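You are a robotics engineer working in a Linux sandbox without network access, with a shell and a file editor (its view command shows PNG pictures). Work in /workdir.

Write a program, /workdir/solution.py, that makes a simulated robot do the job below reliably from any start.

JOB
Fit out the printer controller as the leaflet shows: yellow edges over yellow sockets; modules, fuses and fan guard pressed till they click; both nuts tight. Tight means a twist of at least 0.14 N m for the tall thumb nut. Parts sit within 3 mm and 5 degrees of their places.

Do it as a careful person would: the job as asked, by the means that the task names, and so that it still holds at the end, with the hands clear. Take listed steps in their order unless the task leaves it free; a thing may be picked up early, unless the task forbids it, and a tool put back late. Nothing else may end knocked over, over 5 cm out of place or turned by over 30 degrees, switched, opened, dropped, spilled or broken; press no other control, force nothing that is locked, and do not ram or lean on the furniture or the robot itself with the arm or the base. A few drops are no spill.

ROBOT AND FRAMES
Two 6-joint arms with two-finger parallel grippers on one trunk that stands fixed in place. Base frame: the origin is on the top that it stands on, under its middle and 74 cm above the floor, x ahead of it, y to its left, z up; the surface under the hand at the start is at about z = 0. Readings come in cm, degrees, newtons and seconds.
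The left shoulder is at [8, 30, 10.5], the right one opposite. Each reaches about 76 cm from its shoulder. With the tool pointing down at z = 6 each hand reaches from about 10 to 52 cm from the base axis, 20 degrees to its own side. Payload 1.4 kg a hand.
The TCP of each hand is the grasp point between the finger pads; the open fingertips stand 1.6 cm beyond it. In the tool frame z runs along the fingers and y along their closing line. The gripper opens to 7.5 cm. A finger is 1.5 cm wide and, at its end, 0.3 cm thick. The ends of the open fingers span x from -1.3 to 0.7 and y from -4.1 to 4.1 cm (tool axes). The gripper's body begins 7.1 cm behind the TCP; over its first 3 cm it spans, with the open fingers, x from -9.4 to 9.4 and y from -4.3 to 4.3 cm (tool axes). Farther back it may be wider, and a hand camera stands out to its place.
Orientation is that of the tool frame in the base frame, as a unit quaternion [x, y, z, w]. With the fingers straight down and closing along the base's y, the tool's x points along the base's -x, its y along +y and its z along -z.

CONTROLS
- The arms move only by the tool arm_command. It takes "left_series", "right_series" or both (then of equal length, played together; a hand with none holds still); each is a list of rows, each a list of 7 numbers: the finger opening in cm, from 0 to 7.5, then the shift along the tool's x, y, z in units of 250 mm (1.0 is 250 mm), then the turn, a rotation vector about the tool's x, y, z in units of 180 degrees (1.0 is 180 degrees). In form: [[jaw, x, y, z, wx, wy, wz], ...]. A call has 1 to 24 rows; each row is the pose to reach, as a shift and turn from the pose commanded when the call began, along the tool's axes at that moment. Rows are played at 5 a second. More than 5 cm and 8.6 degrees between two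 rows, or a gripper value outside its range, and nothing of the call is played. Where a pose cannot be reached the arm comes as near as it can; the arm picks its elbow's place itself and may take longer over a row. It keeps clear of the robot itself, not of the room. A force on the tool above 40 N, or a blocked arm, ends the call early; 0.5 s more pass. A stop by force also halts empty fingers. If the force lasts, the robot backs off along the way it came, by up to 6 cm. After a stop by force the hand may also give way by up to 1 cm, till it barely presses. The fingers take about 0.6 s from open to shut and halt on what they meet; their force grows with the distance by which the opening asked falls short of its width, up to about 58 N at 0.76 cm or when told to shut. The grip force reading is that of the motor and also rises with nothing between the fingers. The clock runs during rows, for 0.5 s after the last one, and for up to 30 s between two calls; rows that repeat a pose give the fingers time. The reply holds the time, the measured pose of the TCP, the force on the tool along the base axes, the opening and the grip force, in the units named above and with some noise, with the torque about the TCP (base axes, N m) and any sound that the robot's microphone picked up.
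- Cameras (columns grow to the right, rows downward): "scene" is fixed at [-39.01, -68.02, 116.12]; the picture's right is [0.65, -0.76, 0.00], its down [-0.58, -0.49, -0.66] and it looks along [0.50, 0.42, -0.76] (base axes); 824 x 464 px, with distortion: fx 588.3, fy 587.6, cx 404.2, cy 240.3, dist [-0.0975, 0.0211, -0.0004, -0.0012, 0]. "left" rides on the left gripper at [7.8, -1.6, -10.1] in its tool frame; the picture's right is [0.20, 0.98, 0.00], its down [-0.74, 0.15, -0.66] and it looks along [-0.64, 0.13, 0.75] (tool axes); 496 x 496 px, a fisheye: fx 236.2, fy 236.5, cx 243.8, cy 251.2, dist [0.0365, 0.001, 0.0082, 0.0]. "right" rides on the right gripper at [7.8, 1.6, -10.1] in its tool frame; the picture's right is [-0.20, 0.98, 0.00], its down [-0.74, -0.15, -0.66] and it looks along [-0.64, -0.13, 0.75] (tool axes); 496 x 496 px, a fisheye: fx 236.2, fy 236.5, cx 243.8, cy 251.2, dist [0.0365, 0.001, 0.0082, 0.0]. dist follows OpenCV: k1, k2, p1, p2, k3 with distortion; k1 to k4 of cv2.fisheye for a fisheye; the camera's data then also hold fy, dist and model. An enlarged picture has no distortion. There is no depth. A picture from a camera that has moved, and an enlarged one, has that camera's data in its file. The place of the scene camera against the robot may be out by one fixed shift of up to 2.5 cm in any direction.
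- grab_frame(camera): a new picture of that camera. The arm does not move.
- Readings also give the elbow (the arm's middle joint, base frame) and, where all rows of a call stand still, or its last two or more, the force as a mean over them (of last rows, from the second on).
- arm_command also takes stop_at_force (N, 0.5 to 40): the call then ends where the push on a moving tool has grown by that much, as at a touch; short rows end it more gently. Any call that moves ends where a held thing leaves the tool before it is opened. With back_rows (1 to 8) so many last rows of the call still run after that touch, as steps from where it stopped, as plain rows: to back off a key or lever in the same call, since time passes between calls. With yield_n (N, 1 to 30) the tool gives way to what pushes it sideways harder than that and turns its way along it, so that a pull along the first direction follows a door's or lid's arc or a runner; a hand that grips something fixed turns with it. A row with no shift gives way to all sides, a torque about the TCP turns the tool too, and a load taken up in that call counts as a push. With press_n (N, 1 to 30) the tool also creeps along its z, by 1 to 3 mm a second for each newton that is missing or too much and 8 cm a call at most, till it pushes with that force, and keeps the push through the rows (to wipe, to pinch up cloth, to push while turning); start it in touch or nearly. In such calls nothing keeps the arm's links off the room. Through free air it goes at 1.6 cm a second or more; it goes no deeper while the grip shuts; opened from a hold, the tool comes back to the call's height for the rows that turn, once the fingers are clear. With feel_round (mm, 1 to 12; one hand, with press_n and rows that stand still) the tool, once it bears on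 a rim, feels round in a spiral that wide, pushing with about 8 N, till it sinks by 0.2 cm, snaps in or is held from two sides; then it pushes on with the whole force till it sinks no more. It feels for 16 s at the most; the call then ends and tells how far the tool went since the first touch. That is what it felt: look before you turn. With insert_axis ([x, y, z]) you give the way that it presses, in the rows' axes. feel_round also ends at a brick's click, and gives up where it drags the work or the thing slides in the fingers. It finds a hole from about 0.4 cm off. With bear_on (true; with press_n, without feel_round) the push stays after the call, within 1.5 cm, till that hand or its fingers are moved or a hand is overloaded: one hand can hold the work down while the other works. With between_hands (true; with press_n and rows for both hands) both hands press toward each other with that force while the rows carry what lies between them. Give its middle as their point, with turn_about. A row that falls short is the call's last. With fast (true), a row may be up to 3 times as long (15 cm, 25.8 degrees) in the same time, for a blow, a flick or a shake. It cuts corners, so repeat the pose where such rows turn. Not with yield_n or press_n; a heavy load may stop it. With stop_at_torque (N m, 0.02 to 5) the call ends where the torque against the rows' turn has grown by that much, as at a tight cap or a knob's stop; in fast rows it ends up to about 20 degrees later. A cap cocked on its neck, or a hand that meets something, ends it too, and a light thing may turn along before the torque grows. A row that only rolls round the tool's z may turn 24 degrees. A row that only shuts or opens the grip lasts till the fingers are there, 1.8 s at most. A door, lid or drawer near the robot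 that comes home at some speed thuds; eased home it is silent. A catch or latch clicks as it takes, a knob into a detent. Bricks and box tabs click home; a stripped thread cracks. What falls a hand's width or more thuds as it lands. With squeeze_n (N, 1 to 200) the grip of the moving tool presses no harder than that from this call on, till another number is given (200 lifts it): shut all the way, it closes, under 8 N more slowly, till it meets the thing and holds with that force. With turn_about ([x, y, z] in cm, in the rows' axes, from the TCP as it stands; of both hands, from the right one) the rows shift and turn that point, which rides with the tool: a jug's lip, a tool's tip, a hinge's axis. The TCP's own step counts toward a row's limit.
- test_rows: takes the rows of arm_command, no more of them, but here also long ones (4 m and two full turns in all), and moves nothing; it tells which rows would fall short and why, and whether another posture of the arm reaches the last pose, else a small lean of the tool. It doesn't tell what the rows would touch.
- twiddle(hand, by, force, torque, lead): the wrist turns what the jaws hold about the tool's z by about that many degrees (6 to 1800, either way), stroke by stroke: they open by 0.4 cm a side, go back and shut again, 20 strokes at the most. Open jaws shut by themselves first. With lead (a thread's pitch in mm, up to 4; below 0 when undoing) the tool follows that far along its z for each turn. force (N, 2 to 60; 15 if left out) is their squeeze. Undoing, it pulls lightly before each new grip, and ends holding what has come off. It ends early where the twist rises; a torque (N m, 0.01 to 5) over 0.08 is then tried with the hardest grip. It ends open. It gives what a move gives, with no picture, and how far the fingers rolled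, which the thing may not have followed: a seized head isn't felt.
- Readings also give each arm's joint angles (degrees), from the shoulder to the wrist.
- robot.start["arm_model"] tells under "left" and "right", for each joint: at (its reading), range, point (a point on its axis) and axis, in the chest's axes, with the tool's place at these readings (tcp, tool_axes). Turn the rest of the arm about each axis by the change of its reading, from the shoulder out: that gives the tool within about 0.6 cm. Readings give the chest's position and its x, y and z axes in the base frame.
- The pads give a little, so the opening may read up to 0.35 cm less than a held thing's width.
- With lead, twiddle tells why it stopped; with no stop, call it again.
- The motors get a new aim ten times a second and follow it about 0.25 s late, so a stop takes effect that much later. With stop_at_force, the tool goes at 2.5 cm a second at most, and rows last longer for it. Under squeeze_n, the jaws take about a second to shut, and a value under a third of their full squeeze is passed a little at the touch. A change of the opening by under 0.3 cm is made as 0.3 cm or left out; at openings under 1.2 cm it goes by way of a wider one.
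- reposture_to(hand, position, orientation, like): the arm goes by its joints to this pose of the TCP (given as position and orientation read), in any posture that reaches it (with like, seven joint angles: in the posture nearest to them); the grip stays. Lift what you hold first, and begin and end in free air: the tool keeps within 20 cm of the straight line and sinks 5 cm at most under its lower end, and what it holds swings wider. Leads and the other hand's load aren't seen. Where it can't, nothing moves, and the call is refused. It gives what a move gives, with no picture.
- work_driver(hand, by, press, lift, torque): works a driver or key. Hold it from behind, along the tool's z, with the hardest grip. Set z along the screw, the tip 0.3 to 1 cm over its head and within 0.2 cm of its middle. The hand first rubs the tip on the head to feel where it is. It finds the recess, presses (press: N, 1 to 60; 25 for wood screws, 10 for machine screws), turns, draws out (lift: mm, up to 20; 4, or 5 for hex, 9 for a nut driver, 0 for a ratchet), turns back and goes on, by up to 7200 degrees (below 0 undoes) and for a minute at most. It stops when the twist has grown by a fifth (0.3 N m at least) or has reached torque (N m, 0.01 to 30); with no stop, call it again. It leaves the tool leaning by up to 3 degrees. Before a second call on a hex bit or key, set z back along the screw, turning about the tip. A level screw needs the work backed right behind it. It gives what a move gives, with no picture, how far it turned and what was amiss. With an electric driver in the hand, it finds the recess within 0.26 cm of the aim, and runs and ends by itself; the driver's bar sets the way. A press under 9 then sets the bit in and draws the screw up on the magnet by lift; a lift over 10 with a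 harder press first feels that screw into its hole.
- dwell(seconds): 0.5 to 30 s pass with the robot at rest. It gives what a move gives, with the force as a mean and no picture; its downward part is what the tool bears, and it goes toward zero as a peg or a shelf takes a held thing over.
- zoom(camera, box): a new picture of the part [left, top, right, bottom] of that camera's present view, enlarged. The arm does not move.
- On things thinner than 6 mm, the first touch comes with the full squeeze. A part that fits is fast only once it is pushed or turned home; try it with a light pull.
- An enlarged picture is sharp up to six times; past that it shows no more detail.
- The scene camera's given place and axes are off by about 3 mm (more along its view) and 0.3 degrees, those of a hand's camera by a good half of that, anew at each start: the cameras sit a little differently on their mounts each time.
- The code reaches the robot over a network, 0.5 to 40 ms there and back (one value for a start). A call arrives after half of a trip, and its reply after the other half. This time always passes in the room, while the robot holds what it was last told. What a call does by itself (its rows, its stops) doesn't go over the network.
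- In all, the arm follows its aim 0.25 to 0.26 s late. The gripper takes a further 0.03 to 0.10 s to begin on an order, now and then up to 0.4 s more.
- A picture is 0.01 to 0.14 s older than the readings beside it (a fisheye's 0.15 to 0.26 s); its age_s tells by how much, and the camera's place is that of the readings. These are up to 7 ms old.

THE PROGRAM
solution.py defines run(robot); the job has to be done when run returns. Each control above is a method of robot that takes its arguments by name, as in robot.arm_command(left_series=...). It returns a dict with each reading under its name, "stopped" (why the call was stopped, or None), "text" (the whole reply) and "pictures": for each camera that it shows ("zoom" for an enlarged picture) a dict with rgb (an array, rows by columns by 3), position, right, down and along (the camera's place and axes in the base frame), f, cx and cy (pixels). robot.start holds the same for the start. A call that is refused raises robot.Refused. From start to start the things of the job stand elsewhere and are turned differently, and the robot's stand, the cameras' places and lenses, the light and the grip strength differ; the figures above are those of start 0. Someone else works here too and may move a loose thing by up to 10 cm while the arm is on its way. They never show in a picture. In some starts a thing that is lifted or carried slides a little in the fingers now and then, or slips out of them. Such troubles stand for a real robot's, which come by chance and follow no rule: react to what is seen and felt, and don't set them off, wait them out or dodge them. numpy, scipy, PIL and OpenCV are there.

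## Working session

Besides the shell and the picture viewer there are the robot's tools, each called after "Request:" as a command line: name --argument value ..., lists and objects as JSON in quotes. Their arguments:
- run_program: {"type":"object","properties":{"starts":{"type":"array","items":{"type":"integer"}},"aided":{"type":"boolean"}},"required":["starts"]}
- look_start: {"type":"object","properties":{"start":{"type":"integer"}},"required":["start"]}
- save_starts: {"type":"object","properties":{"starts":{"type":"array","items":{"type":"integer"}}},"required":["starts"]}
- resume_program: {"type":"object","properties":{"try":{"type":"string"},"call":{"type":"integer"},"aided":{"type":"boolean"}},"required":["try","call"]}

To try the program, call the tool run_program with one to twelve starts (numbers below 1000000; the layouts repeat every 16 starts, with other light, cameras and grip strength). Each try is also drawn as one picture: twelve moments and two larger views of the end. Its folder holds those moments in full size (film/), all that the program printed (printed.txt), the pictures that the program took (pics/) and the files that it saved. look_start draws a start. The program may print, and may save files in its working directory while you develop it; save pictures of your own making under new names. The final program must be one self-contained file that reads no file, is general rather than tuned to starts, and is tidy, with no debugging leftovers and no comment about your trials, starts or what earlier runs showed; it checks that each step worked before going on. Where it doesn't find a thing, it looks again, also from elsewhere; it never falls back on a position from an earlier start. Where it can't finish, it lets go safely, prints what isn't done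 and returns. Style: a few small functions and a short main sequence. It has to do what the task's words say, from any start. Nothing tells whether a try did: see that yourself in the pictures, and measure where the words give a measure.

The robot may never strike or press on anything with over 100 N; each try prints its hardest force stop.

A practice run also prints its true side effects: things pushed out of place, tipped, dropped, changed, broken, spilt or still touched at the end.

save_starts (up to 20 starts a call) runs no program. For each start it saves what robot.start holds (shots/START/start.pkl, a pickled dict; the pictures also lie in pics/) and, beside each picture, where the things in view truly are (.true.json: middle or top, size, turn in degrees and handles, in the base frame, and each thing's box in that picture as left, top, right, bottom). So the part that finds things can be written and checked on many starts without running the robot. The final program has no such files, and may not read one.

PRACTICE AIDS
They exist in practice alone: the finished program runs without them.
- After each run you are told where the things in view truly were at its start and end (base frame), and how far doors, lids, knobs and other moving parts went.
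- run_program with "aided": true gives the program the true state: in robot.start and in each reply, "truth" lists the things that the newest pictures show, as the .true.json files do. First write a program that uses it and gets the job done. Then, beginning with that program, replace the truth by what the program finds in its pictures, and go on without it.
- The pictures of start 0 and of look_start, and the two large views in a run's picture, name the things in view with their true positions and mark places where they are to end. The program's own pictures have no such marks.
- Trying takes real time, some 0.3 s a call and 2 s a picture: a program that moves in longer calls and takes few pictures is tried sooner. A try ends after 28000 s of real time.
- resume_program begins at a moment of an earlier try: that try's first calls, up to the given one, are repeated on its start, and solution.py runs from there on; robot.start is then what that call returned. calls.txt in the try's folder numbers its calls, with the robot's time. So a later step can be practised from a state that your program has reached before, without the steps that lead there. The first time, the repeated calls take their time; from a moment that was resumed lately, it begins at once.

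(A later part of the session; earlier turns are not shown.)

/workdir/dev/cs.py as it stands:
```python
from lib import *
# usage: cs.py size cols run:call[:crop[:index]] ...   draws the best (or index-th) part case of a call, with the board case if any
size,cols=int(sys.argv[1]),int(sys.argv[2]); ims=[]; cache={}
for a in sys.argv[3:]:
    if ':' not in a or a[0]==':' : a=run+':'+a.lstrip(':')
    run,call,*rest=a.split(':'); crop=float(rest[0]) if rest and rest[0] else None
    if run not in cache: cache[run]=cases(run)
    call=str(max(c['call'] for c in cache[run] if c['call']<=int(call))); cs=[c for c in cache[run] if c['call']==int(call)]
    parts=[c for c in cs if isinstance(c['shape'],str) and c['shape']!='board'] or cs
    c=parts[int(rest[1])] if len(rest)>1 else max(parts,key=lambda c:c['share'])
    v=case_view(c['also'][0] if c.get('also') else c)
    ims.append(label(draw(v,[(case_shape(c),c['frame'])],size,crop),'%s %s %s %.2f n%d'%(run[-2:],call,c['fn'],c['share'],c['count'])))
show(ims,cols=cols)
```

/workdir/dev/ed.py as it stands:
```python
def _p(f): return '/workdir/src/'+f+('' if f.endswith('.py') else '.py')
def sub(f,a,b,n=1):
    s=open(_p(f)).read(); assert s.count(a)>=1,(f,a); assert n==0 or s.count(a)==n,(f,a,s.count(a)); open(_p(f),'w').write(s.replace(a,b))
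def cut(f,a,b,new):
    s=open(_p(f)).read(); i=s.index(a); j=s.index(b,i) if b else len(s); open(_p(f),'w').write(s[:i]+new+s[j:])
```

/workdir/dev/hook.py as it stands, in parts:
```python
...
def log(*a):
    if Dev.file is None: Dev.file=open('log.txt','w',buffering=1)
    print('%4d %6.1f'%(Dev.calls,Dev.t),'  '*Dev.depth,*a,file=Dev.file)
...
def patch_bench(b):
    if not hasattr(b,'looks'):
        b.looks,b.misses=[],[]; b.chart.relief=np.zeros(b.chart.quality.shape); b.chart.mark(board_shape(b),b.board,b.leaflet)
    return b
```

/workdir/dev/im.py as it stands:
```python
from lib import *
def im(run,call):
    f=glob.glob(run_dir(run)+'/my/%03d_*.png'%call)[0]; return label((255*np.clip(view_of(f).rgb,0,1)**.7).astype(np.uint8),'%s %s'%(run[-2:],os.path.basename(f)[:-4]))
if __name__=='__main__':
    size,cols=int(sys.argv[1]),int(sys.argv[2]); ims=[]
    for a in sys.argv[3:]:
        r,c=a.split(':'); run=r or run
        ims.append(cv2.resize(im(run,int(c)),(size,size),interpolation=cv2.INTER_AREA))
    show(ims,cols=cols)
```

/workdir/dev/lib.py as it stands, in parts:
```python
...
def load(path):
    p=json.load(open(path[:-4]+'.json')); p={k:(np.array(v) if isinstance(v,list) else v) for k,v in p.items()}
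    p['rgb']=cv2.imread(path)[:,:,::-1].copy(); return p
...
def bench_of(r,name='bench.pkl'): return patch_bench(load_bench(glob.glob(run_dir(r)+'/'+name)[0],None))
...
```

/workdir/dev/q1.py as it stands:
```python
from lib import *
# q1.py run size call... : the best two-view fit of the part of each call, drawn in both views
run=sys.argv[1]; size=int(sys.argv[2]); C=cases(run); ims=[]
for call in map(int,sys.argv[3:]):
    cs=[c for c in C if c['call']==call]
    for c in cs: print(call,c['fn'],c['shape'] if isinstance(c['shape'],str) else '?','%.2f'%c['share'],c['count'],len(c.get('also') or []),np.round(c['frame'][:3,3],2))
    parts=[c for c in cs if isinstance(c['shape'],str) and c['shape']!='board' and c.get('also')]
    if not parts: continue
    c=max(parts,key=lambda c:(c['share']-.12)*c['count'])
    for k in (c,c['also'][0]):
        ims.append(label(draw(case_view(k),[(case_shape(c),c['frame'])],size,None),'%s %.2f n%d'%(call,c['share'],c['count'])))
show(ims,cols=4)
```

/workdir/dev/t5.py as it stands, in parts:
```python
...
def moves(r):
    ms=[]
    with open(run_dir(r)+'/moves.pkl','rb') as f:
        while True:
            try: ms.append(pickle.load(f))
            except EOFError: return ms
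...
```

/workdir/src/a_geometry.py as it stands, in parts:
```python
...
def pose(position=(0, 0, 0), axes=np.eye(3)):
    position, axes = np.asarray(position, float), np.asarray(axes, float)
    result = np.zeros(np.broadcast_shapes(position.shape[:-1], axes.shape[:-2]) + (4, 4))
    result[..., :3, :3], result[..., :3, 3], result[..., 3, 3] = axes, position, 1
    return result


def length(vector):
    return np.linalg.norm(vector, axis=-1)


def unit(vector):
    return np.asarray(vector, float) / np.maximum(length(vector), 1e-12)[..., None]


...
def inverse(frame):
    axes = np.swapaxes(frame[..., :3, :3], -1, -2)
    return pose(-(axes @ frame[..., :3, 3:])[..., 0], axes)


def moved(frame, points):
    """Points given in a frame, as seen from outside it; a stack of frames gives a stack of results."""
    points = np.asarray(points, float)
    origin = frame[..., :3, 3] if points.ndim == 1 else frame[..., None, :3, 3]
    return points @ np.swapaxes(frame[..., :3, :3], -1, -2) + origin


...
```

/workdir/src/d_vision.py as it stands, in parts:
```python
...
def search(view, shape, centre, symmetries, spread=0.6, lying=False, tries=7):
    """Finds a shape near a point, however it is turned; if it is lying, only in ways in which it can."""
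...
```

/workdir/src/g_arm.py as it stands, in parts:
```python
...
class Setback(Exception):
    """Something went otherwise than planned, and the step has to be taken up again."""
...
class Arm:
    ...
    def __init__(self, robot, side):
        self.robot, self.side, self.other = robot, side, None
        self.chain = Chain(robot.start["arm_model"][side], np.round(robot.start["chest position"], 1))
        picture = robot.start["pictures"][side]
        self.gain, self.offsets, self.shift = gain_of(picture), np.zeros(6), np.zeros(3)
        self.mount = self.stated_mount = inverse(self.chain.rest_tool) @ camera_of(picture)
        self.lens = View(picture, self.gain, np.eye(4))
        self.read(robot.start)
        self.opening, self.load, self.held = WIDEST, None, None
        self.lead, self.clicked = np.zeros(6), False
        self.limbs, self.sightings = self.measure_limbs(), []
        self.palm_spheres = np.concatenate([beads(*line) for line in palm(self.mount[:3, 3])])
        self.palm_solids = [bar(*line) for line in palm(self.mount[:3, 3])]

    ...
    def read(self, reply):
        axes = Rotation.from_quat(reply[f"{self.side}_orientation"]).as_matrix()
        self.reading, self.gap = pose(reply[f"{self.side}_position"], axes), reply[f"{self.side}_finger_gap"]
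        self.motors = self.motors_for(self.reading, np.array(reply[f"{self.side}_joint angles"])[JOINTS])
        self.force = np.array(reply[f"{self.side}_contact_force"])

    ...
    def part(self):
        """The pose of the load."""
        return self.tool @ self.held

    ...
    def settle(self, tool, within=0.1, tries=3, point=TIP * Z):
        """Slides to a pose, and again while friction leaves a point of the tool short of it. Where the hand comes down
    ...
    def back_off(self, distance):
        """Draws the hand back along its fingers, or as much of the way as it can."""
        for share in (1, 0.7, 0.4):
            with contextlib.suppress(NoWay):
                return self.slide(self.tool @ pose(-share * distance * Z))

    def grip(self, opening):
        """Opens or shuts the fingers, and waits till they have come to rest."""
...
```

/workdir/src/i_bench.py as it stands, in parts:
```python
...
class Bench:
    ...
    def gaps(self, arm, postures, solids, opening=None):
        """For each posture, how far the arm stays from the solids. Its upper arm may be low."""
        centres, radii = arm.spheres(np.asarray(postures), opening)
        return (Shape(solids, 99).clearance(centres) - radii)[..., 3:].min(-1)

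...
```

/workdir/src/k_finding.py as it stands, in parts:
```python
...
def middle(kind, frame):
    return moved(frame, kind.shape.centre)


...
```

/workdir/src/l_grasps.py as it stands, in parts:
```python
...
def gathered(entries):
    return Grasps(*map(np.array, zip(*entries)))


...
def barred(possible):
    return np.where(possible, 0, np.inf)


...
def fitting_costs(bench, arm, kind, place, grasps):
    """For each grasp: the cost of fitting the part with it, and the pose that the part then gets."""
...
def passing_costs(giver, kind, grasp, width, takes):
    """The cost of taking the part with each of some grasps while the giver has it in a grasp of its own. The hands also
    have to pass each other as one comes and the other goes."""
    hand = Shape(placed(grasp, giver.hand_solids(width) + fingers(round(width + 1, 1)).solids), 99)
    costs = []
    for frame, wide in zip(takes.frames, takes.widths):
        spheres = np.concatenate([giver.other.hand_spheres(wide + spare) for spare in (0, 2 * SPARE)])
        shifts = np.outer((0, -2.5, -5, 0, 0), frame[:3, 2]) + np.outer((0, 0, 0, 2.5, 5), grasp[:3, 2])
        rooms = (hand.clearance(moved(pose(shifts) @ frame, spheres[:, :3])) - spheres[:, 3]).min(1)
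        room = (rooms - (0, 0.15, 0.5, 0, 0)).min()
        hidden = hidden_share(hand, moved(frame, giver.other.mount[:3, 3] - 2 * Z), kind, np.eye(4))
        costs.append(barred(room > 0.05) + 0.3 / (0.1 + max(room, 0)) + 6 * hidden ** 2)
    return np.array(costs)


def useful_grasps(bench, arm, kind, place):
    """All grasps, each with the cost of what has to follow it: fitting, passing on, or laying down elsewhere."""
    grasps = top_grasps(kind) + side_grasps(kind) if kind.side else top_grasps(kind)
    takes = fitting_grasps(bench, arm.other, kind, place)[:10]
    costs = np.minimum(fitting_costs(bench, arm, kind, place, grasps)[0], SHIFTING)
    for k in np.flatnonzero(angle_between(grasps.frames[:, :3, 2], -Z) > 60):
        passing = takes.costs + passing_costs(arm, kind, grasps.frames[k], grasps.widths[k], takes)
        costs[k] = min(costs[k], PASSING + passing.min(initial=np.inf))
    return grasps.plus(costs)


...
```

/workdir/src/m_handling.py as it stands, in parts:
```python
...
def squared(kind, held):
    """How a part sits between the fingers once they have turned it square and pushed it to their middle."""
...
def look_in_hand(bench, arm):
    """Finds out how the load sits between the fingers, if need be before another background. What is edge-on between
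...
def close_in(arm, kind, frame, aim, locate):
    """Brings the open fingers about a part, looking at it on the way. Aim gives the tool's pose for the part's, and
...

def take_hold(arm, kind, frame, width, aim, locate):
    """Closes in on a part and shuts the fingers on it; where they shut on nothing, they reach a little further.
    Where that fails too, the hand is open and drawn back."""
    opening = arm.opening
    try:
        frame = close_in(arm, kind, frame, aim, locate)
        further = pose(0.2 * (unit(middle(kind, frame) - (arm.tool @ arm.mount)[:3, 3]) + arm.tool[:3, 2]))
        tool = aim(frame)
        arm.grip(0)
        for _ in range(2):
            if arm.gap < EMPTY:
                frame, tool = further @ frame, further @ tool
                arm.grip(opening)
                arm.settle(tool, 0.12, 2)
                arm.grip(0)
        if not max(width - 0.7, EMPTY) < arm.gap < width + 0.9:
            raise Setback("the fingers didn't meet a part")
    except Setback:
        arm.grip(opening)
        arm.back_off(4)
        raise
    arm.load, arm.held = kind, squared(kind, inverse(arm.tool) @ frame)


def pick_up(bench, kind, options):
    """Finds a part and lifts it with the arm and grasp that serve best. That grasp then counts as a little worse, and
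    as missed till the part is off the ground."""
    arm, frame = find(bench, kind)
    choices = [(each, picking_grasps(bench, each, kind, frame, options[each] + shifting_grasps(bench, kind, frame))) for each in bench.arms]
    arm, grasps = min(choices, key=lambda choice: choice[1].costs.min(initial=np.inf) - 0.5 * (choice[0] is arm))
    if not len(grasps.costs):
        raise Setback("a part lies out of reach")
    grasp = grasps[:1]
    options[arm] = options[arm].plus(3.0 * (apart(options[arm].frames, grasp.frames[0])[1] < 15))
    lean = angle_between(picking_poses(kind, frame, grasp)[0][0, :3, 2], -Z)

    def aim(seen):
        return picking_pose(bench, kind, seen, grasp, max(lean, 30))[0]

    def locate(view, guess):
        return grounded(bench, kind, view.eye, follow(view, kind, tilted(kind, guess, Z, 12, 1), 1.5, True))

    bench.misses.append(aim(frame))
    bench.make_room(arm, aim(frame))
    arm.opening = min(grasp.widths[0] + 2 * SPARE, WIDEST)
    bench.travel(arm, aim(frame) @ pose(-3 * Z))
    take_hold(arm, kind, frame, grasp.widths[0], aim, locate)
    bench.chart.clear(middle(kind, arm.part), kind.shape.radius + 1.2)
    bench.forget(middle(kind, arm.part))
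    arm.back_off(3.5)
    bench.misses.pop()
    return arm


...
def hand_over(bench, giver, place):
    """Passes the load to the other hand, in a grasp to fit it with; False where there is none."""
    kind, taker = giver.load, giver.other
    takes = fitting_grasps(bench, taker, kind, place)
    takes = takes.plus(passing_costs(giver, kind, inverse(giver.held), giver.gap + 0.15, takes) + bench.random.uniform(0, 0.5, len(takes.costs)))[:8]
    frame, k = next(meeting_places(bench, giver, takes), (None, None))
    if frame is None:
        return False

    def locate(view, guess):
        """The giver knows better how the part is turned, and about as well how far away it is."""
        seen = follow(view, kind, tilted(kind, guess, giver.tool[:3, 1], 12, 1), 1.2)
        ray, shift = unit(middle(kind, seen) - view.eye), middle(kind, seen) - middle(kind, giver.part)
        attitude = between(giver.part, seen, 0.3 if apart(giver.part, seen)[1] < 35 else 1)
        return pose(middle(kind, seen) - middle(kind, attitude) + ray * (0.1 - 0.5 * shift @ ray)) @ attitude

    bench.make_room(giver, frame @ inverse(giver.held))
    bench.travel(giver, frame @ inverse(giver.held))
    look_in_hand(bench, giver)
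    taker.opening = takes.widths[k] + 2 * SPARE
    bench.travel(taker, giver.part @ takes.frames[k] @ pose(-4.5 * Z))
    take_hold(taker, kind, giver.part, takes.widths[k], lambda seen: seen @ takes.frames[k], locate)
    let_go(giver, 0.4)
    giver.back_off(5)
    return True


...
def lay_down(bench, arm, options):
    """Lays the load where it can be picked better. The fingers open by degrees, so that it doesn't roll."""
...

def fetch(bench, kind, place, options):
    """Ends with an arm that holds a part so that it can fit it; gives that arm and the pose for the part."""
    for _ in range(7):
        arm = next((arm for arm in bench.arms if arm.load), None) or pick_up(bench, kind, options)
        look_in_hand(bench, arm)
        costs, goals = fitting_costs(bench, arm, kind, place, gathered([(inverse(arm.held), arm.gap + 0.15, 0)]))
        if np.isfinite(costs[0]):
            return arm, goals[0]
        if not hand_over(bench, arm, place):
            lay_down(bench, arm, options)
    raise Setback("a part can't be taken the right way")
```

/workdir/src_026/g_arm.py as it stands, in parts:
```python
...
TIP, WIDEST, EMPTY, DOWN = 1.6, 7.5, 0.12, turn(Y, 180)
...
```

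```bash
cd /workdir/dev; export OMP_NUM_THREADS=1 OPENBLAS_NUM_THREADS=1; python cs.py 330 4 027_start73:460 :462 :464 :473; cp ../pics/m.png ../pics/m1.png; python im.py 330 4 027_start64:480 :481 :486 :487; python - <<'EOF'
import cv2,numpy as np
a,b=cv2.imread('/workdir/pics/m1.png'),cv2.imread('/workdir/pics/m.png'); w=min(a.shape[1],b.shape[1]); cv2.imwrite('/workdir/pics/m.png',np.vstack([a[:,:w],b[:,:w]]))
EOF
./lg 027_start73 457 466 '~|= close|= look' 150; ./lg 027_start64 453 482 'held|take_hold|= ident|g2.7.*p' 150 | head -20; ./lg 027_start64 556 597 'held|take_hold|= ident' 150
```

```text
457 ~ track relay <[21.58 -17.72 5.99 z(.01 .00 -1.00)] .40>
457 ~ search relay <[21.58 -17.72 5.99 z(.01 .00 -1.00)] .40>
457 ~ fit relay <[21.55 -17.70 6.05 z(.02 -.00 -1.00)] .24>
460 ~ track relay <[33.18 14.27 15.57 z(-.16 .99 .05)] .36>
460 ~ search relay <[32.60 15.18 15.52 z(.69 .68 -.25)] .24>
460 ~ fit relay <[33.01 14.40 15.67 z(-.13 .99 .04)] .23>
462 ~ track relay <[33.08 14.05 14.95 z(-.13 .99 .04)] .55>
462 ~ fit relay <[33.08 14.05 14.95 z(-.13 .99 .04)] .36>
464 ~ track relay <[33.15 14.14 15.10 z(-.14 .99 .04)] .57>
464 ~ fit relay <[33.16 14.14 15.10 z(-.17 .99 .05)] .40>
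466 = close_in [33.14 14.15 15.10 z(-.15 .99 .05)]
453 = identify (radio, [33.79 26.31 .72 z(.01 -.01 1.00)])
454 take_hold left radio [33.79 26.31 .72 z(.01 -.01 1.00)] 2.89
459 l 2 j.00 g2.72 f58 p [33.97 25.78 2.91] F [-3 0 1]
460 l 2 j.00 g2.72 f58 p [33.98 25.78 2.92] F [-3 0 0]
461 l 7 j.00 g2.72 f58 p [33.95 25.81 6.4] F [0 0 -2]
463 l 14 j.00 g2.72 f58 p [30.69 10.21 9.73] F [-2 2 -1]
464 l 14 j.00 g2.72 f58 p [26.15 -1.32 5.78] F [0 3 -1]
468 miss [.25 .28 2.27] [.3 -.2 .5] v2 held [-.11 -.46 1.63 z(.01 .19 -.98)]
469 l 7 j.00 g2.72 f58 p [26.09 -1.63 4.43] F [0 0 0]
470 l 6 j.00 g2.72 f58 p [26.01 -1.57 4.41] F [1 -1 0]
471 l 6 j.00 g2.72 f58 p [25.89 -1.49 4.48] F [1 -1 0]
473 miss [-.01 .14 .96] [.1 1. -.4] v2 held [-.12 -.49 1.63 z(.02 .20 -.98)]
474 l 6 j.00 g2.72 f58 p [25.85 -1.72 4.34] F [0 0 0]
475 l 6 j.00 g2.72 f58 p [25.95 -1.57 4.46] F [-2 2 0]
476 l 6 j.00 g2.72 f58 p [25.89 -1.68 4.44] F [0 2 -1]
478 miss [-.02 -0. .89] [-.2 -0. .1] v2 held [-.12 -.47 1.62 z(.02 .19 -.98)]
479 l 6 press_n 4 j.00 g2.72 f58 p [25.91 -1.66 3.97] F [0 -1 6]
481 miss [.04 -.05 .51] [-.4 -.3 .2] v2 held [-.13 -.46 1.65 z(.02 .19 -.98)]
482 l 6 press_n 15, feel_round 2 j.00 g2.72 f58 p [25.92 -1.64 3.94] F [0 -3 10] the left tool went since the first touch [.01, .0, .01]
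563 = identify (radio, [14.67 9.46 .10 z(.00 -.00 1.00)])
566 take_hold right radio [14.67 9.46 .10 z(.00 -.00 1.00)] 2.89
580 miss [-.04 -.01 2.31] [1. .5 .3] v2 held [.14 .30 1.67 z(-.17 .00 -.99)]
585 miss [.04 -.02 .92] [-0. 1.2 1.1] v2 held [.15 .31 1.64 z(-.17 -.02 -.99)]
588 miss [.04 .01 .59] [.1 .6 0.] v2 held [.15 .31 1.64 z(-.17 -.00 -.99)]
593 miss [-.06 -.01 -.02] [-1. 3.8 .5] v2 held [.16 .33 1.62 z(-.17 -.02 -.98)]
597 miss [-.07 -.01 0.] [-.8 1.5 .3] v2 held [.79 1.15 3.99 z(-.18 -.02 -.98)]
```

View /workdir/pics/m.png

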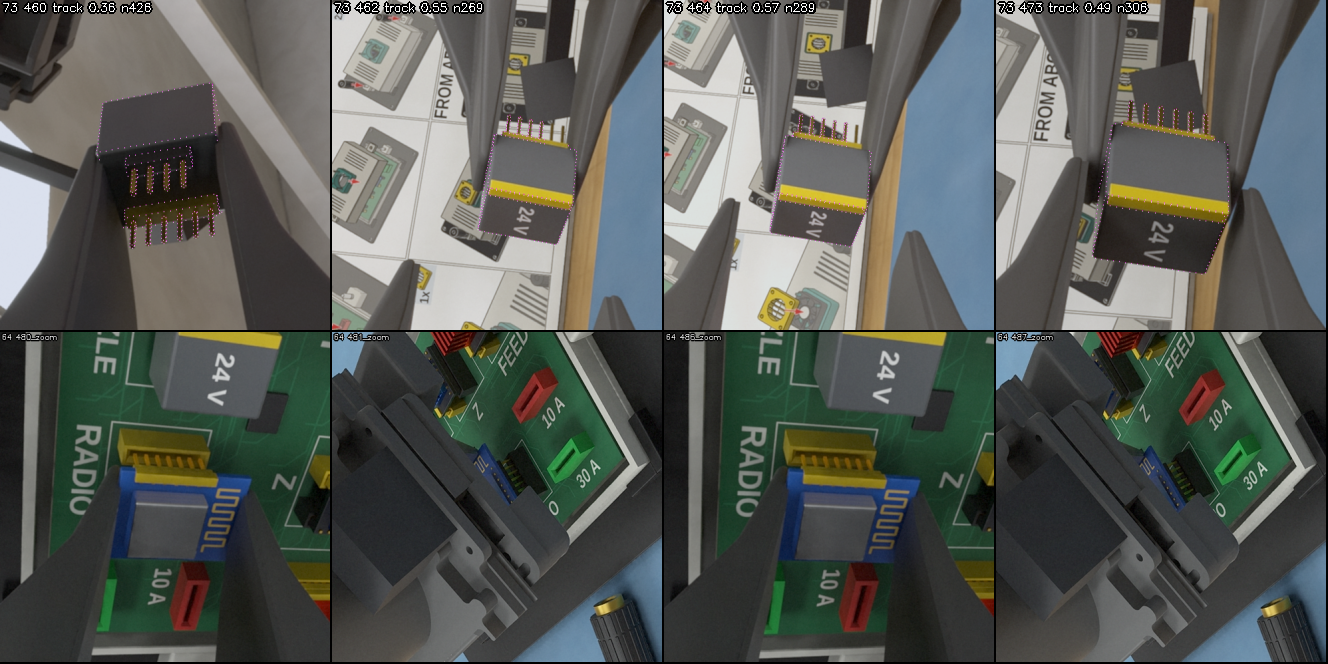

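```bash
cd /workdir/dev; export OMP_NUM_THREADS=1 OPENBLAS_NUM_THREADS=1; grep -h "feel_round" ../runs/027_start64/log.txt | sed -n '6,11p' | sed 's/.*first touch//' | cut -c1-330; ./lg 027_start64 570 574 'g2' 100; sed -n 1,6p ../src/c_models.py; grep -A8 "def radio_solids" ../src/c_models.py; python q1.py 027_start64 600 481 >/dev/null
```

```text
: [0.0, 0.02, 0.01]
: [-0.01, -0.01, 0.0]
: [0.0, 0.02, -0.27]
: [0.0, -0.01, -0.06]
572 r 2 j.00 g2.80 f58 p [13.04 12.37 2.89] F [1 2 5]
573 r 2 j.00 g2.80 f58 p [13.04 12.37 2.89] F [2 2 4]
574 r 7 j.00 g2.80 f58 p [13.06 11.89 6.08] F [0 1 0]
# ---------------------------------------------------------------- the things of the job, to size
# A part's origin is under its middle, its z is the way that it is fitted up, and its yellow edge is at +y.

PITCH, DECAL, QUADRANTS = 0.254, 0.002, list(itertools.product((1, -1), repeat=2))
PCB_TOP, SOCKET_TOP, SEATED, STUD_Y, FAN_HOLES = 1.34, 2.13, 1.53, 9.2, 1.6

def radio_solids():
    return pin_rows(2.0, 7, 7) + [box(0.3, 0, 2.89, 2.39, 0.85, 0.99, "blue"), box(-0.06, 0, 1.54, 1.45, 0.99, 1.48, "light"),
                                  box(0, 1.09, 1.72, 0.215, 0.99, 1.08, "yellow")]


def fuse_solids(colour):
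    blades = [box(0, y, 0.06, 0.53, 0, 0.63, "light") for y in (0.47, -0.47)]
    return blades + [box(0, 0, 0.38, 1.9, 0.63, 1.58, colour), box(0, 0, 0.5, 1.9, 1.58, 1.875, colour)]
```

View /workdir/pics/m.png

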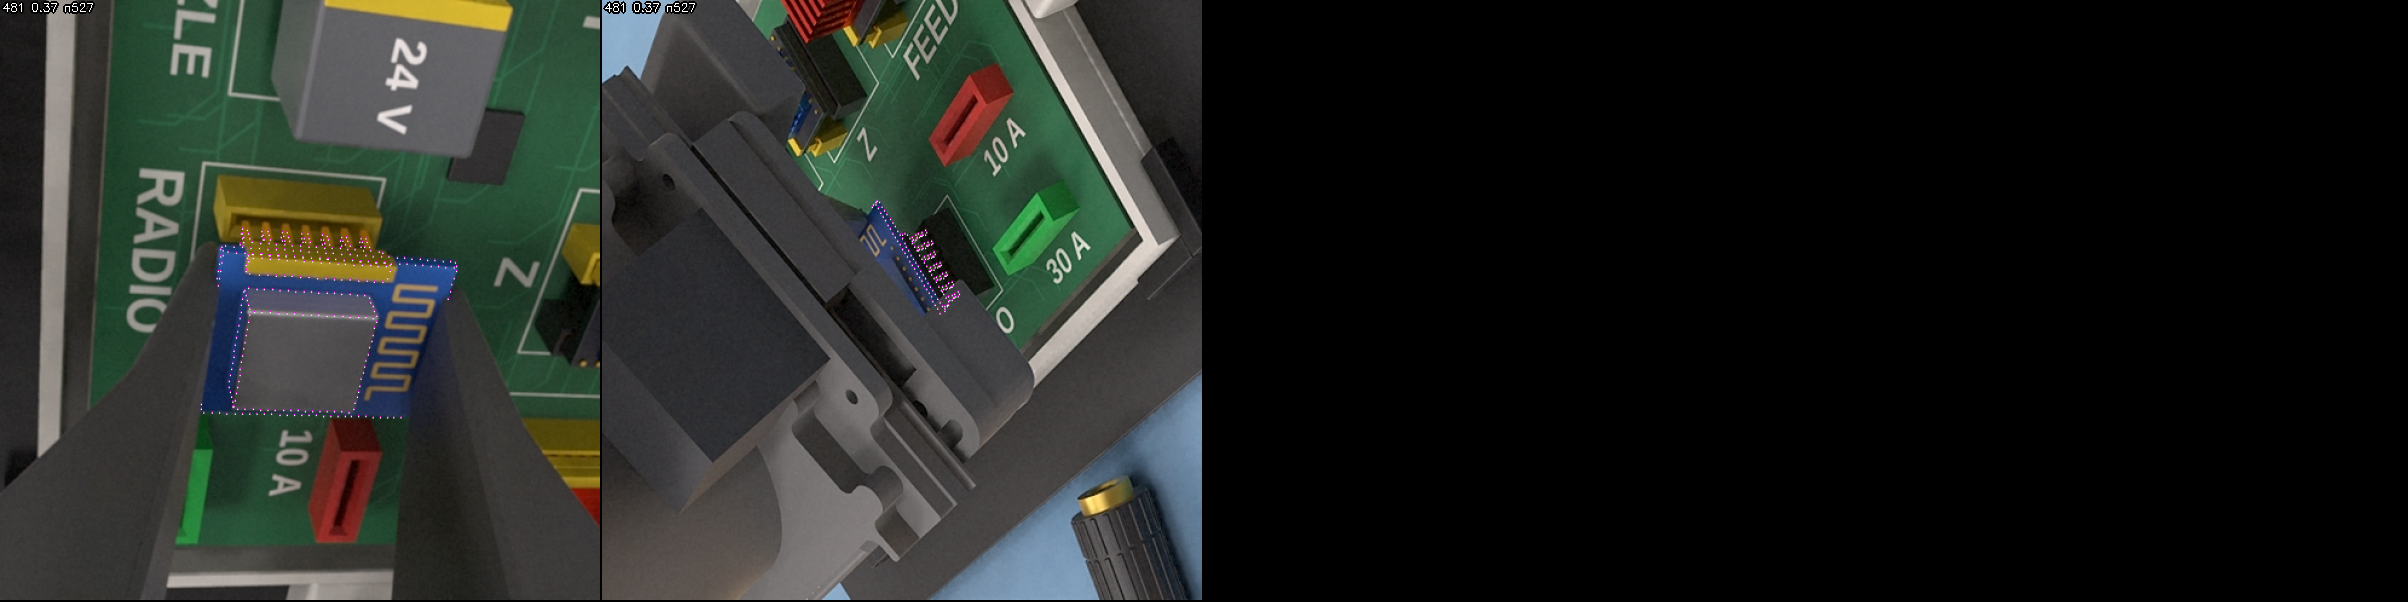

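```bash
cd /workdir/dev; export OMP_NUM_THREADS=1 OPENBLAS_NUM_THREADS=1; cat > q6.py <<'EOF'
import re,glob,collections,numpy as np
D=collections.defaultdict(list)
for run in sorted(glob.glob('/workdir/runs/02[3-7]_*')):
    ho=False; w=None; gg=None; last={}
    for l in open(run+'/log.txt'):
        if re.search(r'\d +hand_over',l): ho=True; w=None
        if re.search(r'= hand_over|SETBACK',l): ho=False
        m=re.search(r'take_hold (\w+) ([a-z ]+) \[.*\] ([\d.]+)',l)
        if m and ho: side,kind,w=m[1][0],m[2],float(m[3]); gaps=[]; gg=last.get('l' if side=='r' else 'r')
        m=re.search(r'^\s*(\d+).* (l|r)(eft|ight)? .*jaw ([\d.]+) gap ([\d.]+)',l)
        if m: last[m[2]]=float(m[5])
        if m and ho and w:
            if m[2]==side and float(m[4])==0: gaps.append(float(m[5]))
            if m[2]!=side and gaps: D[kind,w,round(gg,1)].append((round(gaps[-1]-w,2),round(float(m[5])-float(m[4]),2),run[-2:])); w=None
for k,v in sorted(D.items()):
    e=np.array([x[0] for x in v]); print(k,len(v),'excess',e.min(),np.median(e),[x for x in v if x[0]>0.02 or x[1]<-.2])
EOF
python q6.py
```

```text
('axis driver', 1.07, 1.9) 83 excess -0.13 -0.1 []
('axis driver', 1.07, 2.0) 10 excess -0.13 -0.11499999999999999 []
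('axis driver', 1.07, 2.3) 1 excess -0.1 -0.1 []
('axis driver', 1.4, 1.4) 4 excess -0.13 -0.11 []
('axis driver', 1.4, 1.7) 1 excess -0.11 -0.11 []
('axis driver', 1.4, 1.9) 6 excess -0.13 -0.11 []
('axis driver', 1.4, 2.0) 2 excess -0.11 -0.10500000000000001 []
('feed driver', 1.07, 1.9) 19 excess -0.12 -0.1 []
('feed driver', 1.07, 2.0) 10 excess -0.12 -0.08499999999999999 []
('feed driver', 1.07, 2.3) 1 excess 0.18 0.18 [(0.18, -0.01, '79')]
('feed driver', 1.4, 1.9) 1 excess -0.12 -0.12 []
('green fuse', 0.5, 0.3) 2 excess -0.1 0.09499999999999999 [(0.29, -0.95, '78')]
('green fuse', 0.5, 1.3) 1 excess -0.07 -0.07 []
('green fuse', 0.5, 1.8) 23 excess -0.12 -0.1 []
('green fuse', 1.9, 1.8) 2 excess -0.11 -0.11 []
('red fuse', 0.5, 1.6) 1 excess -0.07 -0.07 []
('red fuse', 0.5, 1.8) 16 excess -0.12 -0.095 []
('red fuse', 1.9, 1.8) 3 excess -0.12 -0.11 [(0.52, -0.95, '20')]
('relay', 1.56, 1.4) 1 excess -0.13 -0.13 []
('relay', 1.56, 1.8) 54 excess -0.14 -0.11 []
('relay', 1.87, 1.4) 4 excess -0.1 -0.08 []
('relay', 1.87, 1.8) 7 excess -0.1 -0.08 [(0.45, -0.95, '63'), (0.47, -0.99, '73')]
('thumb nut', 1.92, 1.8) 31 excess -0.18 -0.16 []
('thumb nut', 1.92, 3.3) 1 excess -0.17 -0.17 []
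```

```bash
cd /workdir/dev; export OMP_NUM_THREADS=1 OPENBLAS_NUM_THREADS=1; python - <<'EOF'
from ed import *
cut('m_handling','def take_hold(','def pick_up(','''def take_hold(arm, kind, frame, widths, aim, locate):
    """Closes in on a part and shuts the fingers on it, to a gap between two widths. Where they shut on nothing they reach
    a little further, and where they meet too much, a little less far. Where that fails, the hand is open and drawn back."""
    opening = arm.opening
    try:
        frame = close_in(arm, kind, frame, aim, locate)
        tool, ahead = aim(frame), unit(middle(kind, frame) - (arm.tool @ arm.mount)[:3, 3]) + arm.tool[:3, 2]
        arm.grip(0)
        for _ in range(2):
            if not EMPTY < arm.gap < widths[1]:
                frame, tool = pose(ahead * (0.2 if arm.gap < widths[1] else -0.13)) @ np.array([frame, tool])
                arm.grip(opening)
                arm.settle(tool, 0.12, 2)
                arm.grip(0)
        if not max(widths[0], EMPTY) < arm.gap < widths[1]:
            raise Setback("the fingers didn't meet a part")
    except Setback:
        arm.grip(opening)
        arm.back_off(4)
        raise
    arm.load, arm.held, arm.goes = kind, squared(kind, inverse(arm.tool) @ frame), 0


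''')
sub('m_handling','take_hold(arm, kind, frame, grasp.widths[0], aim, locate)','take_hold(arm, kind, frame, grasp.widths[0] + (-0.7, 0.9), aim, locate)')
sub('m_handling','take_hold(taker, kind, giver.part, takes.widths[k], lambda','take_hold(taker, kind, giver.part, takes.widths[k] + (-0.7, 0.15), lambda')
cut('m_handling','def fetch(',None,'''def fetch(bench, kind, place, options):
    """Ends with an arm that holds a part so that it can fit it; gives that arm and the pose for the part. A hold that
    has failed three times is given up for a new one."""
    for _ in range(7):
        arm = next((arm for arm in bench.arms if arm.load), None) or pick_up(bench, kind, options)
        look_in_hand(bench, arm)
        arm.goes = (arm.goes + 1) % 4
        costs, goals = fitting_costs(bench, arm, kind, place, gathered([(inverse(arm.held), arm.gap + 0.15, 0)]))
        if arm.goes and np.isfinite(costs[0]):
            return arm, goals[0]
        if not (arm.goes and hand_over(bench, arm, place)):
            lay_down(bench, arm, options)
    raise Setback("a part can't be taken the right way")
''')
sub('g_arm','self.opening, self.load, self.held = WIDEST, None, None','self.opening, self.load, self.held, self.goes = WIDEST, None, None, 0')
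sub('l_grasps','''    have to pass each other as one comes and the other goes."""''','''    have to pass each other as one comes and the other goes, and fingers on the same faces must not overlap."""''')
sub('l_grasps','''        costs.append(barred(room > 0.05) + 0.3 / (0.1 + max(room, 0)) + 6 * hidden ** 2)''','''        overlap = max(0.5 - rooms[0], 0) * (grasp[:3, 1] @ frame[:3, 1]) ** 2
        costs.append(barred(room > 0.05) + 0.3 / (0.1 + max(room, 0)) + 6 * hidden ** 2 + 20 * overlap)''')
EOF
grep -n "take_hold\|def fmt\|def patch_bench" -A1 hook.py lib.py r_*.py | head -20; sed -n 110,120p hook.py; cat ../src/i_bench.py
```

```text
hook.py:8:def fmt(v):
hook.py-9-    if isinstance(v,Arm): return v.side
--
hook.py:114:def patch_bench(b):
hook.py-115-    if not hasattr(b,'looks'):
--
r_full.py:1:TRACED+='find strays inspect identify pick_up close_in take_hold look_in_hand hand_over lay_down fetch chart_anew Bench.park Fitting.carry_out Fitting.post_watcher Fitting.press_home Fitting.screw_down Fitting.tighten take_stock clear_hands'.split()
r_full.py-2-_sight=Fitting.sight
--
r_try.py:1:TRACED+='find inspect identify pick_up close_in take_hold look_in_hand hand_over lay_down fetch line_up fit_part chart_anew Bench.park'.split()
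r_try.py-2-PLAN={0:[4,6,7,8],3:[9,10,11,12,13],4:[7,8,4,6],5:[9,10,12,13]}
    t=time.time()
    try: body(Proxy(robot))
    except Exception: log(traceback.format_exc()); print('CRASH',traceback.format_exc().strip().split('\n')[-1][:200])
    print(os.path.basename(os.getcwd()),'t %.0f real %.0f calls %d'%(Dev.t,time.time()-t,Dev.calls))
def patch_bench(b):
    if not hasattr(b,'looks'):
        b.looks,b.misses=[],[]; b.chart.relief=np.zeros(b.chart.quality.shape); b.chart.mark(board_shape(b),b.board,b.leaflet)
    return b
# ---------------------------------------------------------------- the bench, and getting about over it

CRUISE = 7.5  # the height that clears all parts


class Bench:
    """Both arms and all that is known about the room."""

    def __init__(self, robot):
        self.arms = [Arm(robot, side) for side in ("left", "right")]
        self.arms[0].other, self.arms[1].other = self.arms[::-1]
        self.chart, self.random = Chart(), np.random.default_rng(0)
        self.board, self.leaflet, self.fitted, self.notes = None, None, [], []
        self.looks, self.misses = [], []  # points with the ray that they were looked at by; poses of picks that failed

    def note(self, point, kind):
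        """Remembers what lies at a point: a kind of part, or None."""
        self.forget(point)
        self.notes.append((point, kind))

    def forget(self, point):
        self.notes = [note for note in self.notes if length(note[0][:2] - point[:2]) > 2.2]

    def nearest(self, point):
        return min(self.arms, key=lambda arm: length(arm.chain.points[0] - point))

    def fixtures(self, floor=0.0, visiting=None):
        """Solids to keep clear of. The far end of the bench is open only about a point that is to be visited."""
        solids = [box(0, 0, 400, 400, -10, floor, "wood"), rod(0, 0, 11, 0, 8, "dark"), box(-7, 0, 20, 9, 0, 90, "dark"),
                  box(90, 0, 40, 400, 0, 90, "grey")]
        lane = (0, 0) if visiting is None or visiting[0] < FAR - 14 else self.chart.lane(visiting[1])
        solids += [box(FAR + 20, y, 40, 200, 0, 22, "grey") for y in np.add(lane, (-100, 100))]
        if self.lid_top():
            solids += placed(self.board, [box(0, 0, 6, 21, 0, self.lid_top() - 1.5, "light"), box(0, 0, 6, 6, 0, self.lid_top(), "teal")])
        if self.leaflet is None:
            return solids + [box(FAR + 15, 0, 40, 400, 0, 12, "grey")]
        return solids + placed(self.leaflet, [(*[np.array([(0, y, 0), (19.5, y, 0), (13.5, y, 26.7)])[::-1] for y in (-21.2, 21.2)], "light")])

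    def gaps(self, arm, postures, solids, opening=None):
        """For each posture, how far the arm stays from the solids. Its upper arm may be low."""
        centres, radii = arm.spheres(np.asarray(postures), opening)
        return (Shape(solids, 99).clearance(centres) - radii)[..., 3:].min(-1)

    def own_room(self, arm, postures):
        """How far the hand stays from its own base and upper arm."""
        centres, radii = arm.spheres(np.asarray(postures))
        own = np.concatenate([centres[..., :5, :], np.broadcast_to(arm.limbs[0][1], centres[..., :1, :].shape)], -2)
        return (length(centres[..., 19:, None, :] - own[..., None, :, :]) - radii[19:, None]).min((-1, -2)) - 6

    def folded(self, arm, postures):
        return self.own_room(arm, postures) < 0

    def route(self, arm, start, goal, visiting=None):
        """Corners of a clear way between two postures, or None."""
        solids = self.fixtures(CRUISE - 1.5, visiting) + arm.other.solids()

        def margins(postures):
            return np.min([self.gaps(arm, postures, solids), arm.chain.slack(postures), self.own_room(arm, postures)], 1)

        def clear(corners):
            return (margins(np.concatenate([np.linspace(a, b, int(abs(a - b).max() / 4) + 2) for a, b in itertools.pairwise(corners)])) > least).all()

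        least = np.minimum((1.5, 0, 0), margins(np.array([start, goal])) - 0.3)
        ways = [[start, goal]]
        for wander in np.linspace(0.1, 1.5, 120):
            lift = wander * (self.random.normal(size=6) * (12, 10, 10, 18, 18, 8) - (0, 25, 0, 15, 0, 0))
            shares = np.sort(self.random.uniform(-0.2, 1.2, self.random.integers(1, 3))).clip(0, 1)
            ways.append([start, *(start + share * (goal - start) + lift for share in shares), goal])
        return next(filter(clear, ways), None)

    def raised(self, arm, tools, opening=None):
        """Poses lifted till the fingers and their load clear all parts; far ones are also drawn in, to stay in reach."""
        centres, radii = arm.spheres(arm.motors, opening)
        lowest = moved(tools, moved(inverse(arm.tool), centres[radii == 0]))[..., 2].min(-1)
        lift, outward = np.maximum(self.cruise(tools[..., :3, 3]) - lowest, 0), (tools[..., :3, 3] - arm.chain.points[0]) * (1, 1, 0)
        return pose(lift[..., None] * (Z - unit(outward) * np.clip(length(outward) / 12 - 2.8, 0, 0.8)[..., None])) @ tools

    def cruise(self, points):
        near_lid = self.lid_top() > 0 and length(points[..., :2] - self.board[:2, 3]) < 16
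        return np.where(near_lid, self.lid_top() + 1.5, CRUISE)

    def lid_top(self):
        return LID_REST + 6.4 if any(kind is LID for kind, _ in self.fitted) else 0

    def travel(self, arm, tool):
        """Goes to a pose: straight up from among the parts, over them by a clear way, and straight down."""
        start, end = self.raised(arm, arm.tool), self.raised(arm, tool)
        first, last = arm.line(arm.tool, start) or [arm.motors], arm.line(end, tool)
        way = last and self.route(arm, first[-1], arm.solve(end), max(start[:3, 3], end[:3, 3], key=lambda point: point[0]))
        if not way:
            raise NoWay("no clear way")
        arm.play(arm.steps([arm.motors, *first, *way, *last]))

    def park(self, arm):
        """Draws an arm back to its own side, out of the other's way."""
        x, y, _ = arm.chain.points[0]
        tool = pose((x + 21, 1.33 * y, 22)) @ turn(Z, 25 * np.sign(y)) @ turn(Y, 140)
        if apart(arm.tool, tool)[0] > 3:
            self.travel(arm, tool)

    def make_room(self, arm, tool):
        """Parks the other arm if it is near the way to a pose."""
        postures = np.linspace(arm.motors, arm.solve(self.raised(arm, tool)), 8)
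        if not self.gaps(arm, postures, arm.other.solids()).min() > 7:
            self.park(arm.other)

    def viewpoints(self, arm, points, distances, slant=0.45, count=4000):
        """Reachable poses of the tool that each have one of the points in clear view."""
        points = np.reshape(points, (-1, 3))[self.random.integers(len(np.reshape(points, (-1, 3))), size=count)]
        backs = unit(self.random.normal(size=(count, 3)) * (slant, slant, 0) + Z)
        eyes = points + backs * self.random.uniform(*distances, (count, 1))
        tools = frame_along(-backs, self.random.normal(size=(count, 3)), eyes) @ turn(X, -26) @ inverse(arm.mount)
        tools = tools[arm.slack(tools) > 5]
        postures = arm.solve(tools)
        solids = self.fixtures(CRUISE) + arm.other.solids()
        return tools[:600][(self.gaps(arm, postures[:600], solids) > 1.5) & ~self.folded(arm, postures[:600])]

    def effort(self, arm, tools):
        """About how many seconds it takes to get to poses."""
        return length((arm.solve(tools) - arm.motors) * (1.2, 1, 1, 1, 1, 1)) / 40

    def go_to_best(self, arm, tools, costs):
        for tool in tools[np.argsort(costs)[:4]]:
            with contextlib.suppress(NoWay):
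                return self.travel(arm, tool)
        raise NoWay("nowhere to look from")
```

```bash
cd /workdir/dev; ./lg 027_start73 256 266 2 130 | sed 's/head pan.*//'; echo; ./lg 027_start78 953 976 2 130 | sed 's/head pan.*//'; echo; ./lg 027_start79 325 358 2 130 | sed 's/head pan.*//' | head -24
```

```text
256 = identify (feed driver, [36.91 17.19 1.43 z(.01 -.92 -.40)])
257 l 14 j3.05 g3.04 f0 p [27.15 40.21 22.71] F [1 -1 -1] 
258 r 24 j3.43 g3.39 f0 p [36.77 15.9 5.12] F [1 3 1] 
258 take_hold right feed driver [36.91 17.19 1.43 z(.01 -.92 -.40)] 2.03
260 r 6 j3.43 g3.39 f0 p [36.4 16.14 4.3] F [2 4 0] 
261 SETBACK the arm cant make a move
262 r 2 j3.43 g3.39 f0 p [36.39 16.15 4.32] F [2 4 0] 
263 r 7 j3.43 g3.39 f0 p [36.53 14.22 7.96] F [4 4 0] 
263 SETBACK the arm cant make a move
263 take_stock
263 inspect left feed driver [36.93 16.14 .67]
264 r 23 j3.43 g3.39 f0 p [26.53 -40.04 22.24] F [-1 -1 -1] 
265 l 17 j3.05 g3.04 f0 p [36.47 14.11 11.35] F [-2 1 -1] 

953 r 13 j1.20 g1.22 f0 p [42.28 -50.69 18.06] F [-2 1 -2]
955 = identify (lid, [48.15 -59.07 .19 z(-.00 .01 1.00)])
956 r 21 j6.20 g6.19 f0 p [48.87 -60.92 8.72] F [-3 3 -2]
956 take_hold right lid [48.15 -59.07 .19 z(-.00 .01 1.00)] 4.80
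958 r 6 j6.20 g6.19 f0 p [47.24 -60. 8.34] F [0 0 0]
960 r 6 j6.20 g6.19 f0 p [49.25 -60.9 7.09] F [-7 5 -3]
961 SETBACK the arm cant make a move
962 r 2 j6.20 g6.19 f0 p [49.25 -60.89 7.08] F [-7 4 -3]
962 SETBACK the arm cant make a move
962 take_stock
962 inspect right lid [48.14 -59.04 .77]
963 r 19 j6.20 g6.19 f0 p [44.48 -54.82 20.43] F [4 -3 2]
965 = identify (lid, [47.87 -59.27 .22 z(.00 .01 1.00)])
966 r 16 j6.20 g6.19 f0 p [41.12 -55.25 12.92] F [-1 0 1]
967 r 15 j6.20 g6.19 f0 p [46.25 -56.96 7.83] F [0 -1 1]
967 take_hold right lid [47.87 -59.27 .22 z(.00 .01 1.00)] 4.80
969 r 7 j6.20 g6.19 f0 p [48.42 -58.52 7.5] F [-3 2 1]
970 SETBACK the arm cant make a move
971 r 2 j6.20 g6.19 f0 p [48.43 -58.53 7.5] F [-3 1 1]
972 r 7 j6.20 g6.19 f0 p [50.23 -58.38 10.53] F [-6 2 -2]
972 SETBACK the arm cant make a move
972 take_stock
972 inspect right lid [47.87 -59.23 .79]
973 r 8 j6.20 g6.19 f0 p [40.87 -57.02 20.14] F [1 0 2]
975 = identify (lid, [50.66 -60.00 .22 z(-.01 .01 1.00)])
976 r 18 j6.20 g6.19 f0 p [48.52 -60.08 8.52] F [-3 2 -2]
976 take_hold right lid [50.66 -60.00 .22 z(-.01 .01 1.00)] 4.80

325 l 6 j.00 g.99 f52 p [31.75 -15.23 5.79] F [-2 5 -1]
327 miss [.06 -.05 1.15] [-1.6 -3. .4] v2 held [-.54 -.20 3.13 z(.15 -.01 -.99)]
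328 l 6 j.00 g.99 f52 p [31.67 -14.95 5.24] F [-2 4 0]
329 l 6 j.00 g.99 f52 p [31.69 -15.19 5.25] F [2 -6 1]
330 l 6 j.00 g.99 f52 p [31.79 -15.45 5.82] F [0 0 0]
332 miss [-.09 -.46 1.28] [-3.4 1.6 -.1] v2 held [-.52 .01 2.97 z(.18 -.07 -.98)]
332 SETBACK the arm cant make a move
332 take_stock
333 l 2 j.00 g.99 f52 p [31.79 -15.44 5.81] F [-1 0 0]
335 r 13 j3.05 g3.04 f0 p [28.85 -36.99 18.44] F [0 0 -2]
336 r 12 j3.05 g3.04 f0 p [27.31 -39.9 22.27] F [0 1 1]
337 l 8 j.00 g.99 f52 p [31.76 -15.26 6.37] F [1 0 1]
337 post_watcher
338 r 17 j3.05 g3.04 f0 p [30.01 -28.73 11.96] F [0 1 0]
340 miss [.01 -.25 1.88] [-.4 .2 -.2] v2 held [-.51 -.02 2.90 z(.19 .00 -.98)]
341 l 7 j.00 g.99 f52 p [31.64 -15.17 5.13] F [2 -6 0]
342 l 6 j.00 g.99 f52 p [31.64 -14.92 5.32] F [1 -3 1]
343 l 6 j.00 g.99 f52 p [31.68 -14.87 5.21] F [0 -1 -1]
345 miss [-.09 .22 .65] [1. .4 -.2] v2 held [-.51 -.04 2.91 z(.19 .01 -.98)]
346 l 6 j.00 g.99 f52 p [31.74 -15.19 5.51] F [2 -4 1]
347 l 6 j.00 g.99 f52 p [31.81 -15.11 5.81] F [-2 4 -1]
348 l 6 j.00 g.99 f52 p [31.53 -14.83 5.11] F [1 -4 1]
350 miss [-.13 .29 .56] [.3 .8 -.1] v2 held [-.51 -.03 2.90 z(.20 .01 -.98)]
351 l 6 j.00 g.99 f52 p [31.38 -15.01 5.27] F [-1 4 -1]
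```

```bash
cd /workdir/dev; export OMP_NUM_THREADS=1 OPENBLAS_NUM_THREADS=1; python - <<'EOF'
from ed import *
sub('../dev/hook',"def patch_bench(b):\n","def patch_bench(b):\n    for a in b.arms: a.__dict__.setdefault('goes',0)\n") if False else None
s=open('hook.py').read().replace("def patch_bench(b):\n","def patch_bench(b):\n    for a in b.arms: a.__dict__.setdefault('goes',0)\n"); open('hook.py','w').write(s)
EOF
grep -n "patch_bench" lib.py | head -3; cat ../src/f_chain.py | sed -n 1,47p; cat > q7.py <<'EOF'
from lib import *
b=bench_of('027_start79','bench3_*'); arms={a.side:a for a in b.arms}; R=[]
for run in sorted(glob.glob('/workdir/runs/02[67]_*')):
    f=open(run+'/moves.pkl','rb')
    while True:
        try: m=pickle.load(f)
        except EOFError: break
        if len(m['path'])>2: continue
        ch=arms[m['side']].chain; a,g,e=(moved(ch.tool(x),TIP*Z) for x in (m['m0'],m['path'][-1],m['m1']))
        if length(a-g)<1: R.append((m['path'][-1][2],length(e-g),length(m['force'])))
        if run.endswith('79') and 325<=m['call']<=351: print(m['call'],m['path'][-1].round(0),(e-g).round(2))
R=np.array(R)
for lo,hi in itertools.pairwise([0,16,20,25,30,40,50,70,90,120,180]):
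    k=(R[:,0]>=lo)&(R[:,0]<hi)
    if k.any(): print(lo,hi,k.sum(),np.percentile(R[k,1],[50,90]).round(2),np.median(R[k,2]).round(1))
EOF
python q7.py
```

```text
44:def bench_of(r,name='bench.pkl'): return patch_bench(load_bench(glob.glob(run_dir(r)+'/'+name)[0],None))
59:    b=load_bench('/workdir/dev/benches/%d.pkl'%s,None); patch_bench(b); b.notes=[]
# ---------------------------------------------------------------- the chain of an arm's joints

JOINTS = [0, 1, 3, 4, 5, 6]


class Chain:
    """Kinematics of one arm: an upright axis, three parallel ones and a wrist of two that cross."""

    def __init__(self, model, chest):
        self.rest, self.limits = np.array(model["at"])[JOINTS], np.array(model["range"])[JOINTS]
        self.points, self.axes = np.array(model["point"])[JOINTS] + chest, unit(np.array(model["axis"])[JOINTS])
        self.rest_tool = frame_along(model["tool_axes"][2], model["tool_axes"][0], np.add(model["tcp"], chest))
        self.wrist = self.points[5] + self.axes[5] * ((self.points[4] - self.points[5]) @ self.axes[5])

    def motions(self, joints):
        """How each link has moved from the rest posture."""
        changes = np.moveaxis(joints - self.rest, -1, 0)
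        return list(itertools.accumulate(map(turn, self.axes, changes, self.points), np.matmul))

    def tool(self, joints):
        return self.motions(joints)[-1] @ self.rest_tool

    def solve(self, tool):
        """The joint angles for a pose of the tool, whatever their limits; NaN where it is too far away."""
        (base, shoulder, elbow, pitch), (upright, level) = self.points[:4], self.axes[:2]
        motion, pointing = tool @ inverse(self.rest_tool), self.axes[5]
        first = swing(upright, self.wrist - base, moved(motion, self.wrist) - base)
        motion = turn(upright, -first, base) @ motion
        aim = motion[..., :3, :3] @ pointing
        lean = swing(level, pointing, aim)
        fifth = swing(self.axes[4], pointing, (turn(level, -lean) @ motion)[..., :3, :3] @ pointing)
        reach = moved(motion, self.wrist) - moved(turn(level, lean), self.wrist - pitch) - shoulder
        upper, lower = elbow - shoulder, pitch - elbow
        cosine = (length(reach) ** 2 - upper @ upper - lower @ lower) / (2 * length(upper) * length(lower))
        third = np.degrees(np.arccos(np.where(abs(cosine) < 1, cosine, np.nan))) - swing(level, upper, lower)
        second = swing(level, upper + moved(turn(level, third), lower), reach)
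        rolled = (turn(self.axes[4], -fifth) @ turn(level, -lean) @ motion)[..., :3, :3] @ level
        changes = np.stack([first, second, third, lean - second - third, fifth, swing(pointing, level, rolled)], -1)
        return (self.rest + changes + 180) % 360 - 180

    def roll(self, joints):
        """The last joint's angle, counted about the tool's z."""
        return joints[..., 5] * np.sign(self.axes[5] @ self.rest_tool[:3, 2])

    def slack(self, joints):
        """Degrees left to the nearest joint limit."""
        return np.nan_to_num(np.minimum(joints - self.limits[:, 0], self.limits[:, 1] - joints).min(-1), nan=-180)
325 [  67.   53.   47.   77.   98. -113.] [ 0.04 -0.38  0.5 ]
328 [  67.   58.   36.   84.   96. -114.] [-0.12  0.24 -0.35]
329 [  67.   58.   36.   84.   96. -114.] [-0.1  -0.03 -0.34]
330 [  67.   58.   36.   84.   96. -114.] [ 0.02 -0.3   0.23]
341 [  67.   53.   46.   78.   98. -113.] [-0.06 -0.25 -0.24]
342 [  67.   53.   46.   78.   98. -113.] [-0.06  0.   -0.05]
343 [  67.   53.   46.   78.   98. -113.] [-0.02  0.05 -0.16]
346 [  67.   52.   48.   76.   98. -113.] [ 0.06 -0.26  0.05]
347 [  67.   52.   48.   76.   98. -113.] [ 0.13 -0.18  0.35]
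348 [  67.   52.   48.   76.   98. -113.] [-0.16  0.12 -0.35]
351 [  67.   52.   48.   76.   98. -113.] [-0.22 -0.02 -0.16]
20 25 2 [0.19 0.26] 3.1
25 30 5 [0.34 1.23] 5.3
30 40 69 [0.24 0.46] 3.9
40 50 275 [0.22 0.44] 3.3
50 70 411 [0.17 0.33] 2.8
70 90 608 [0.14 0.28] 2.1
90 120 1086 [0.13 0.26] 2.0
120 180 337 [0.15 0.29] 1.6
```

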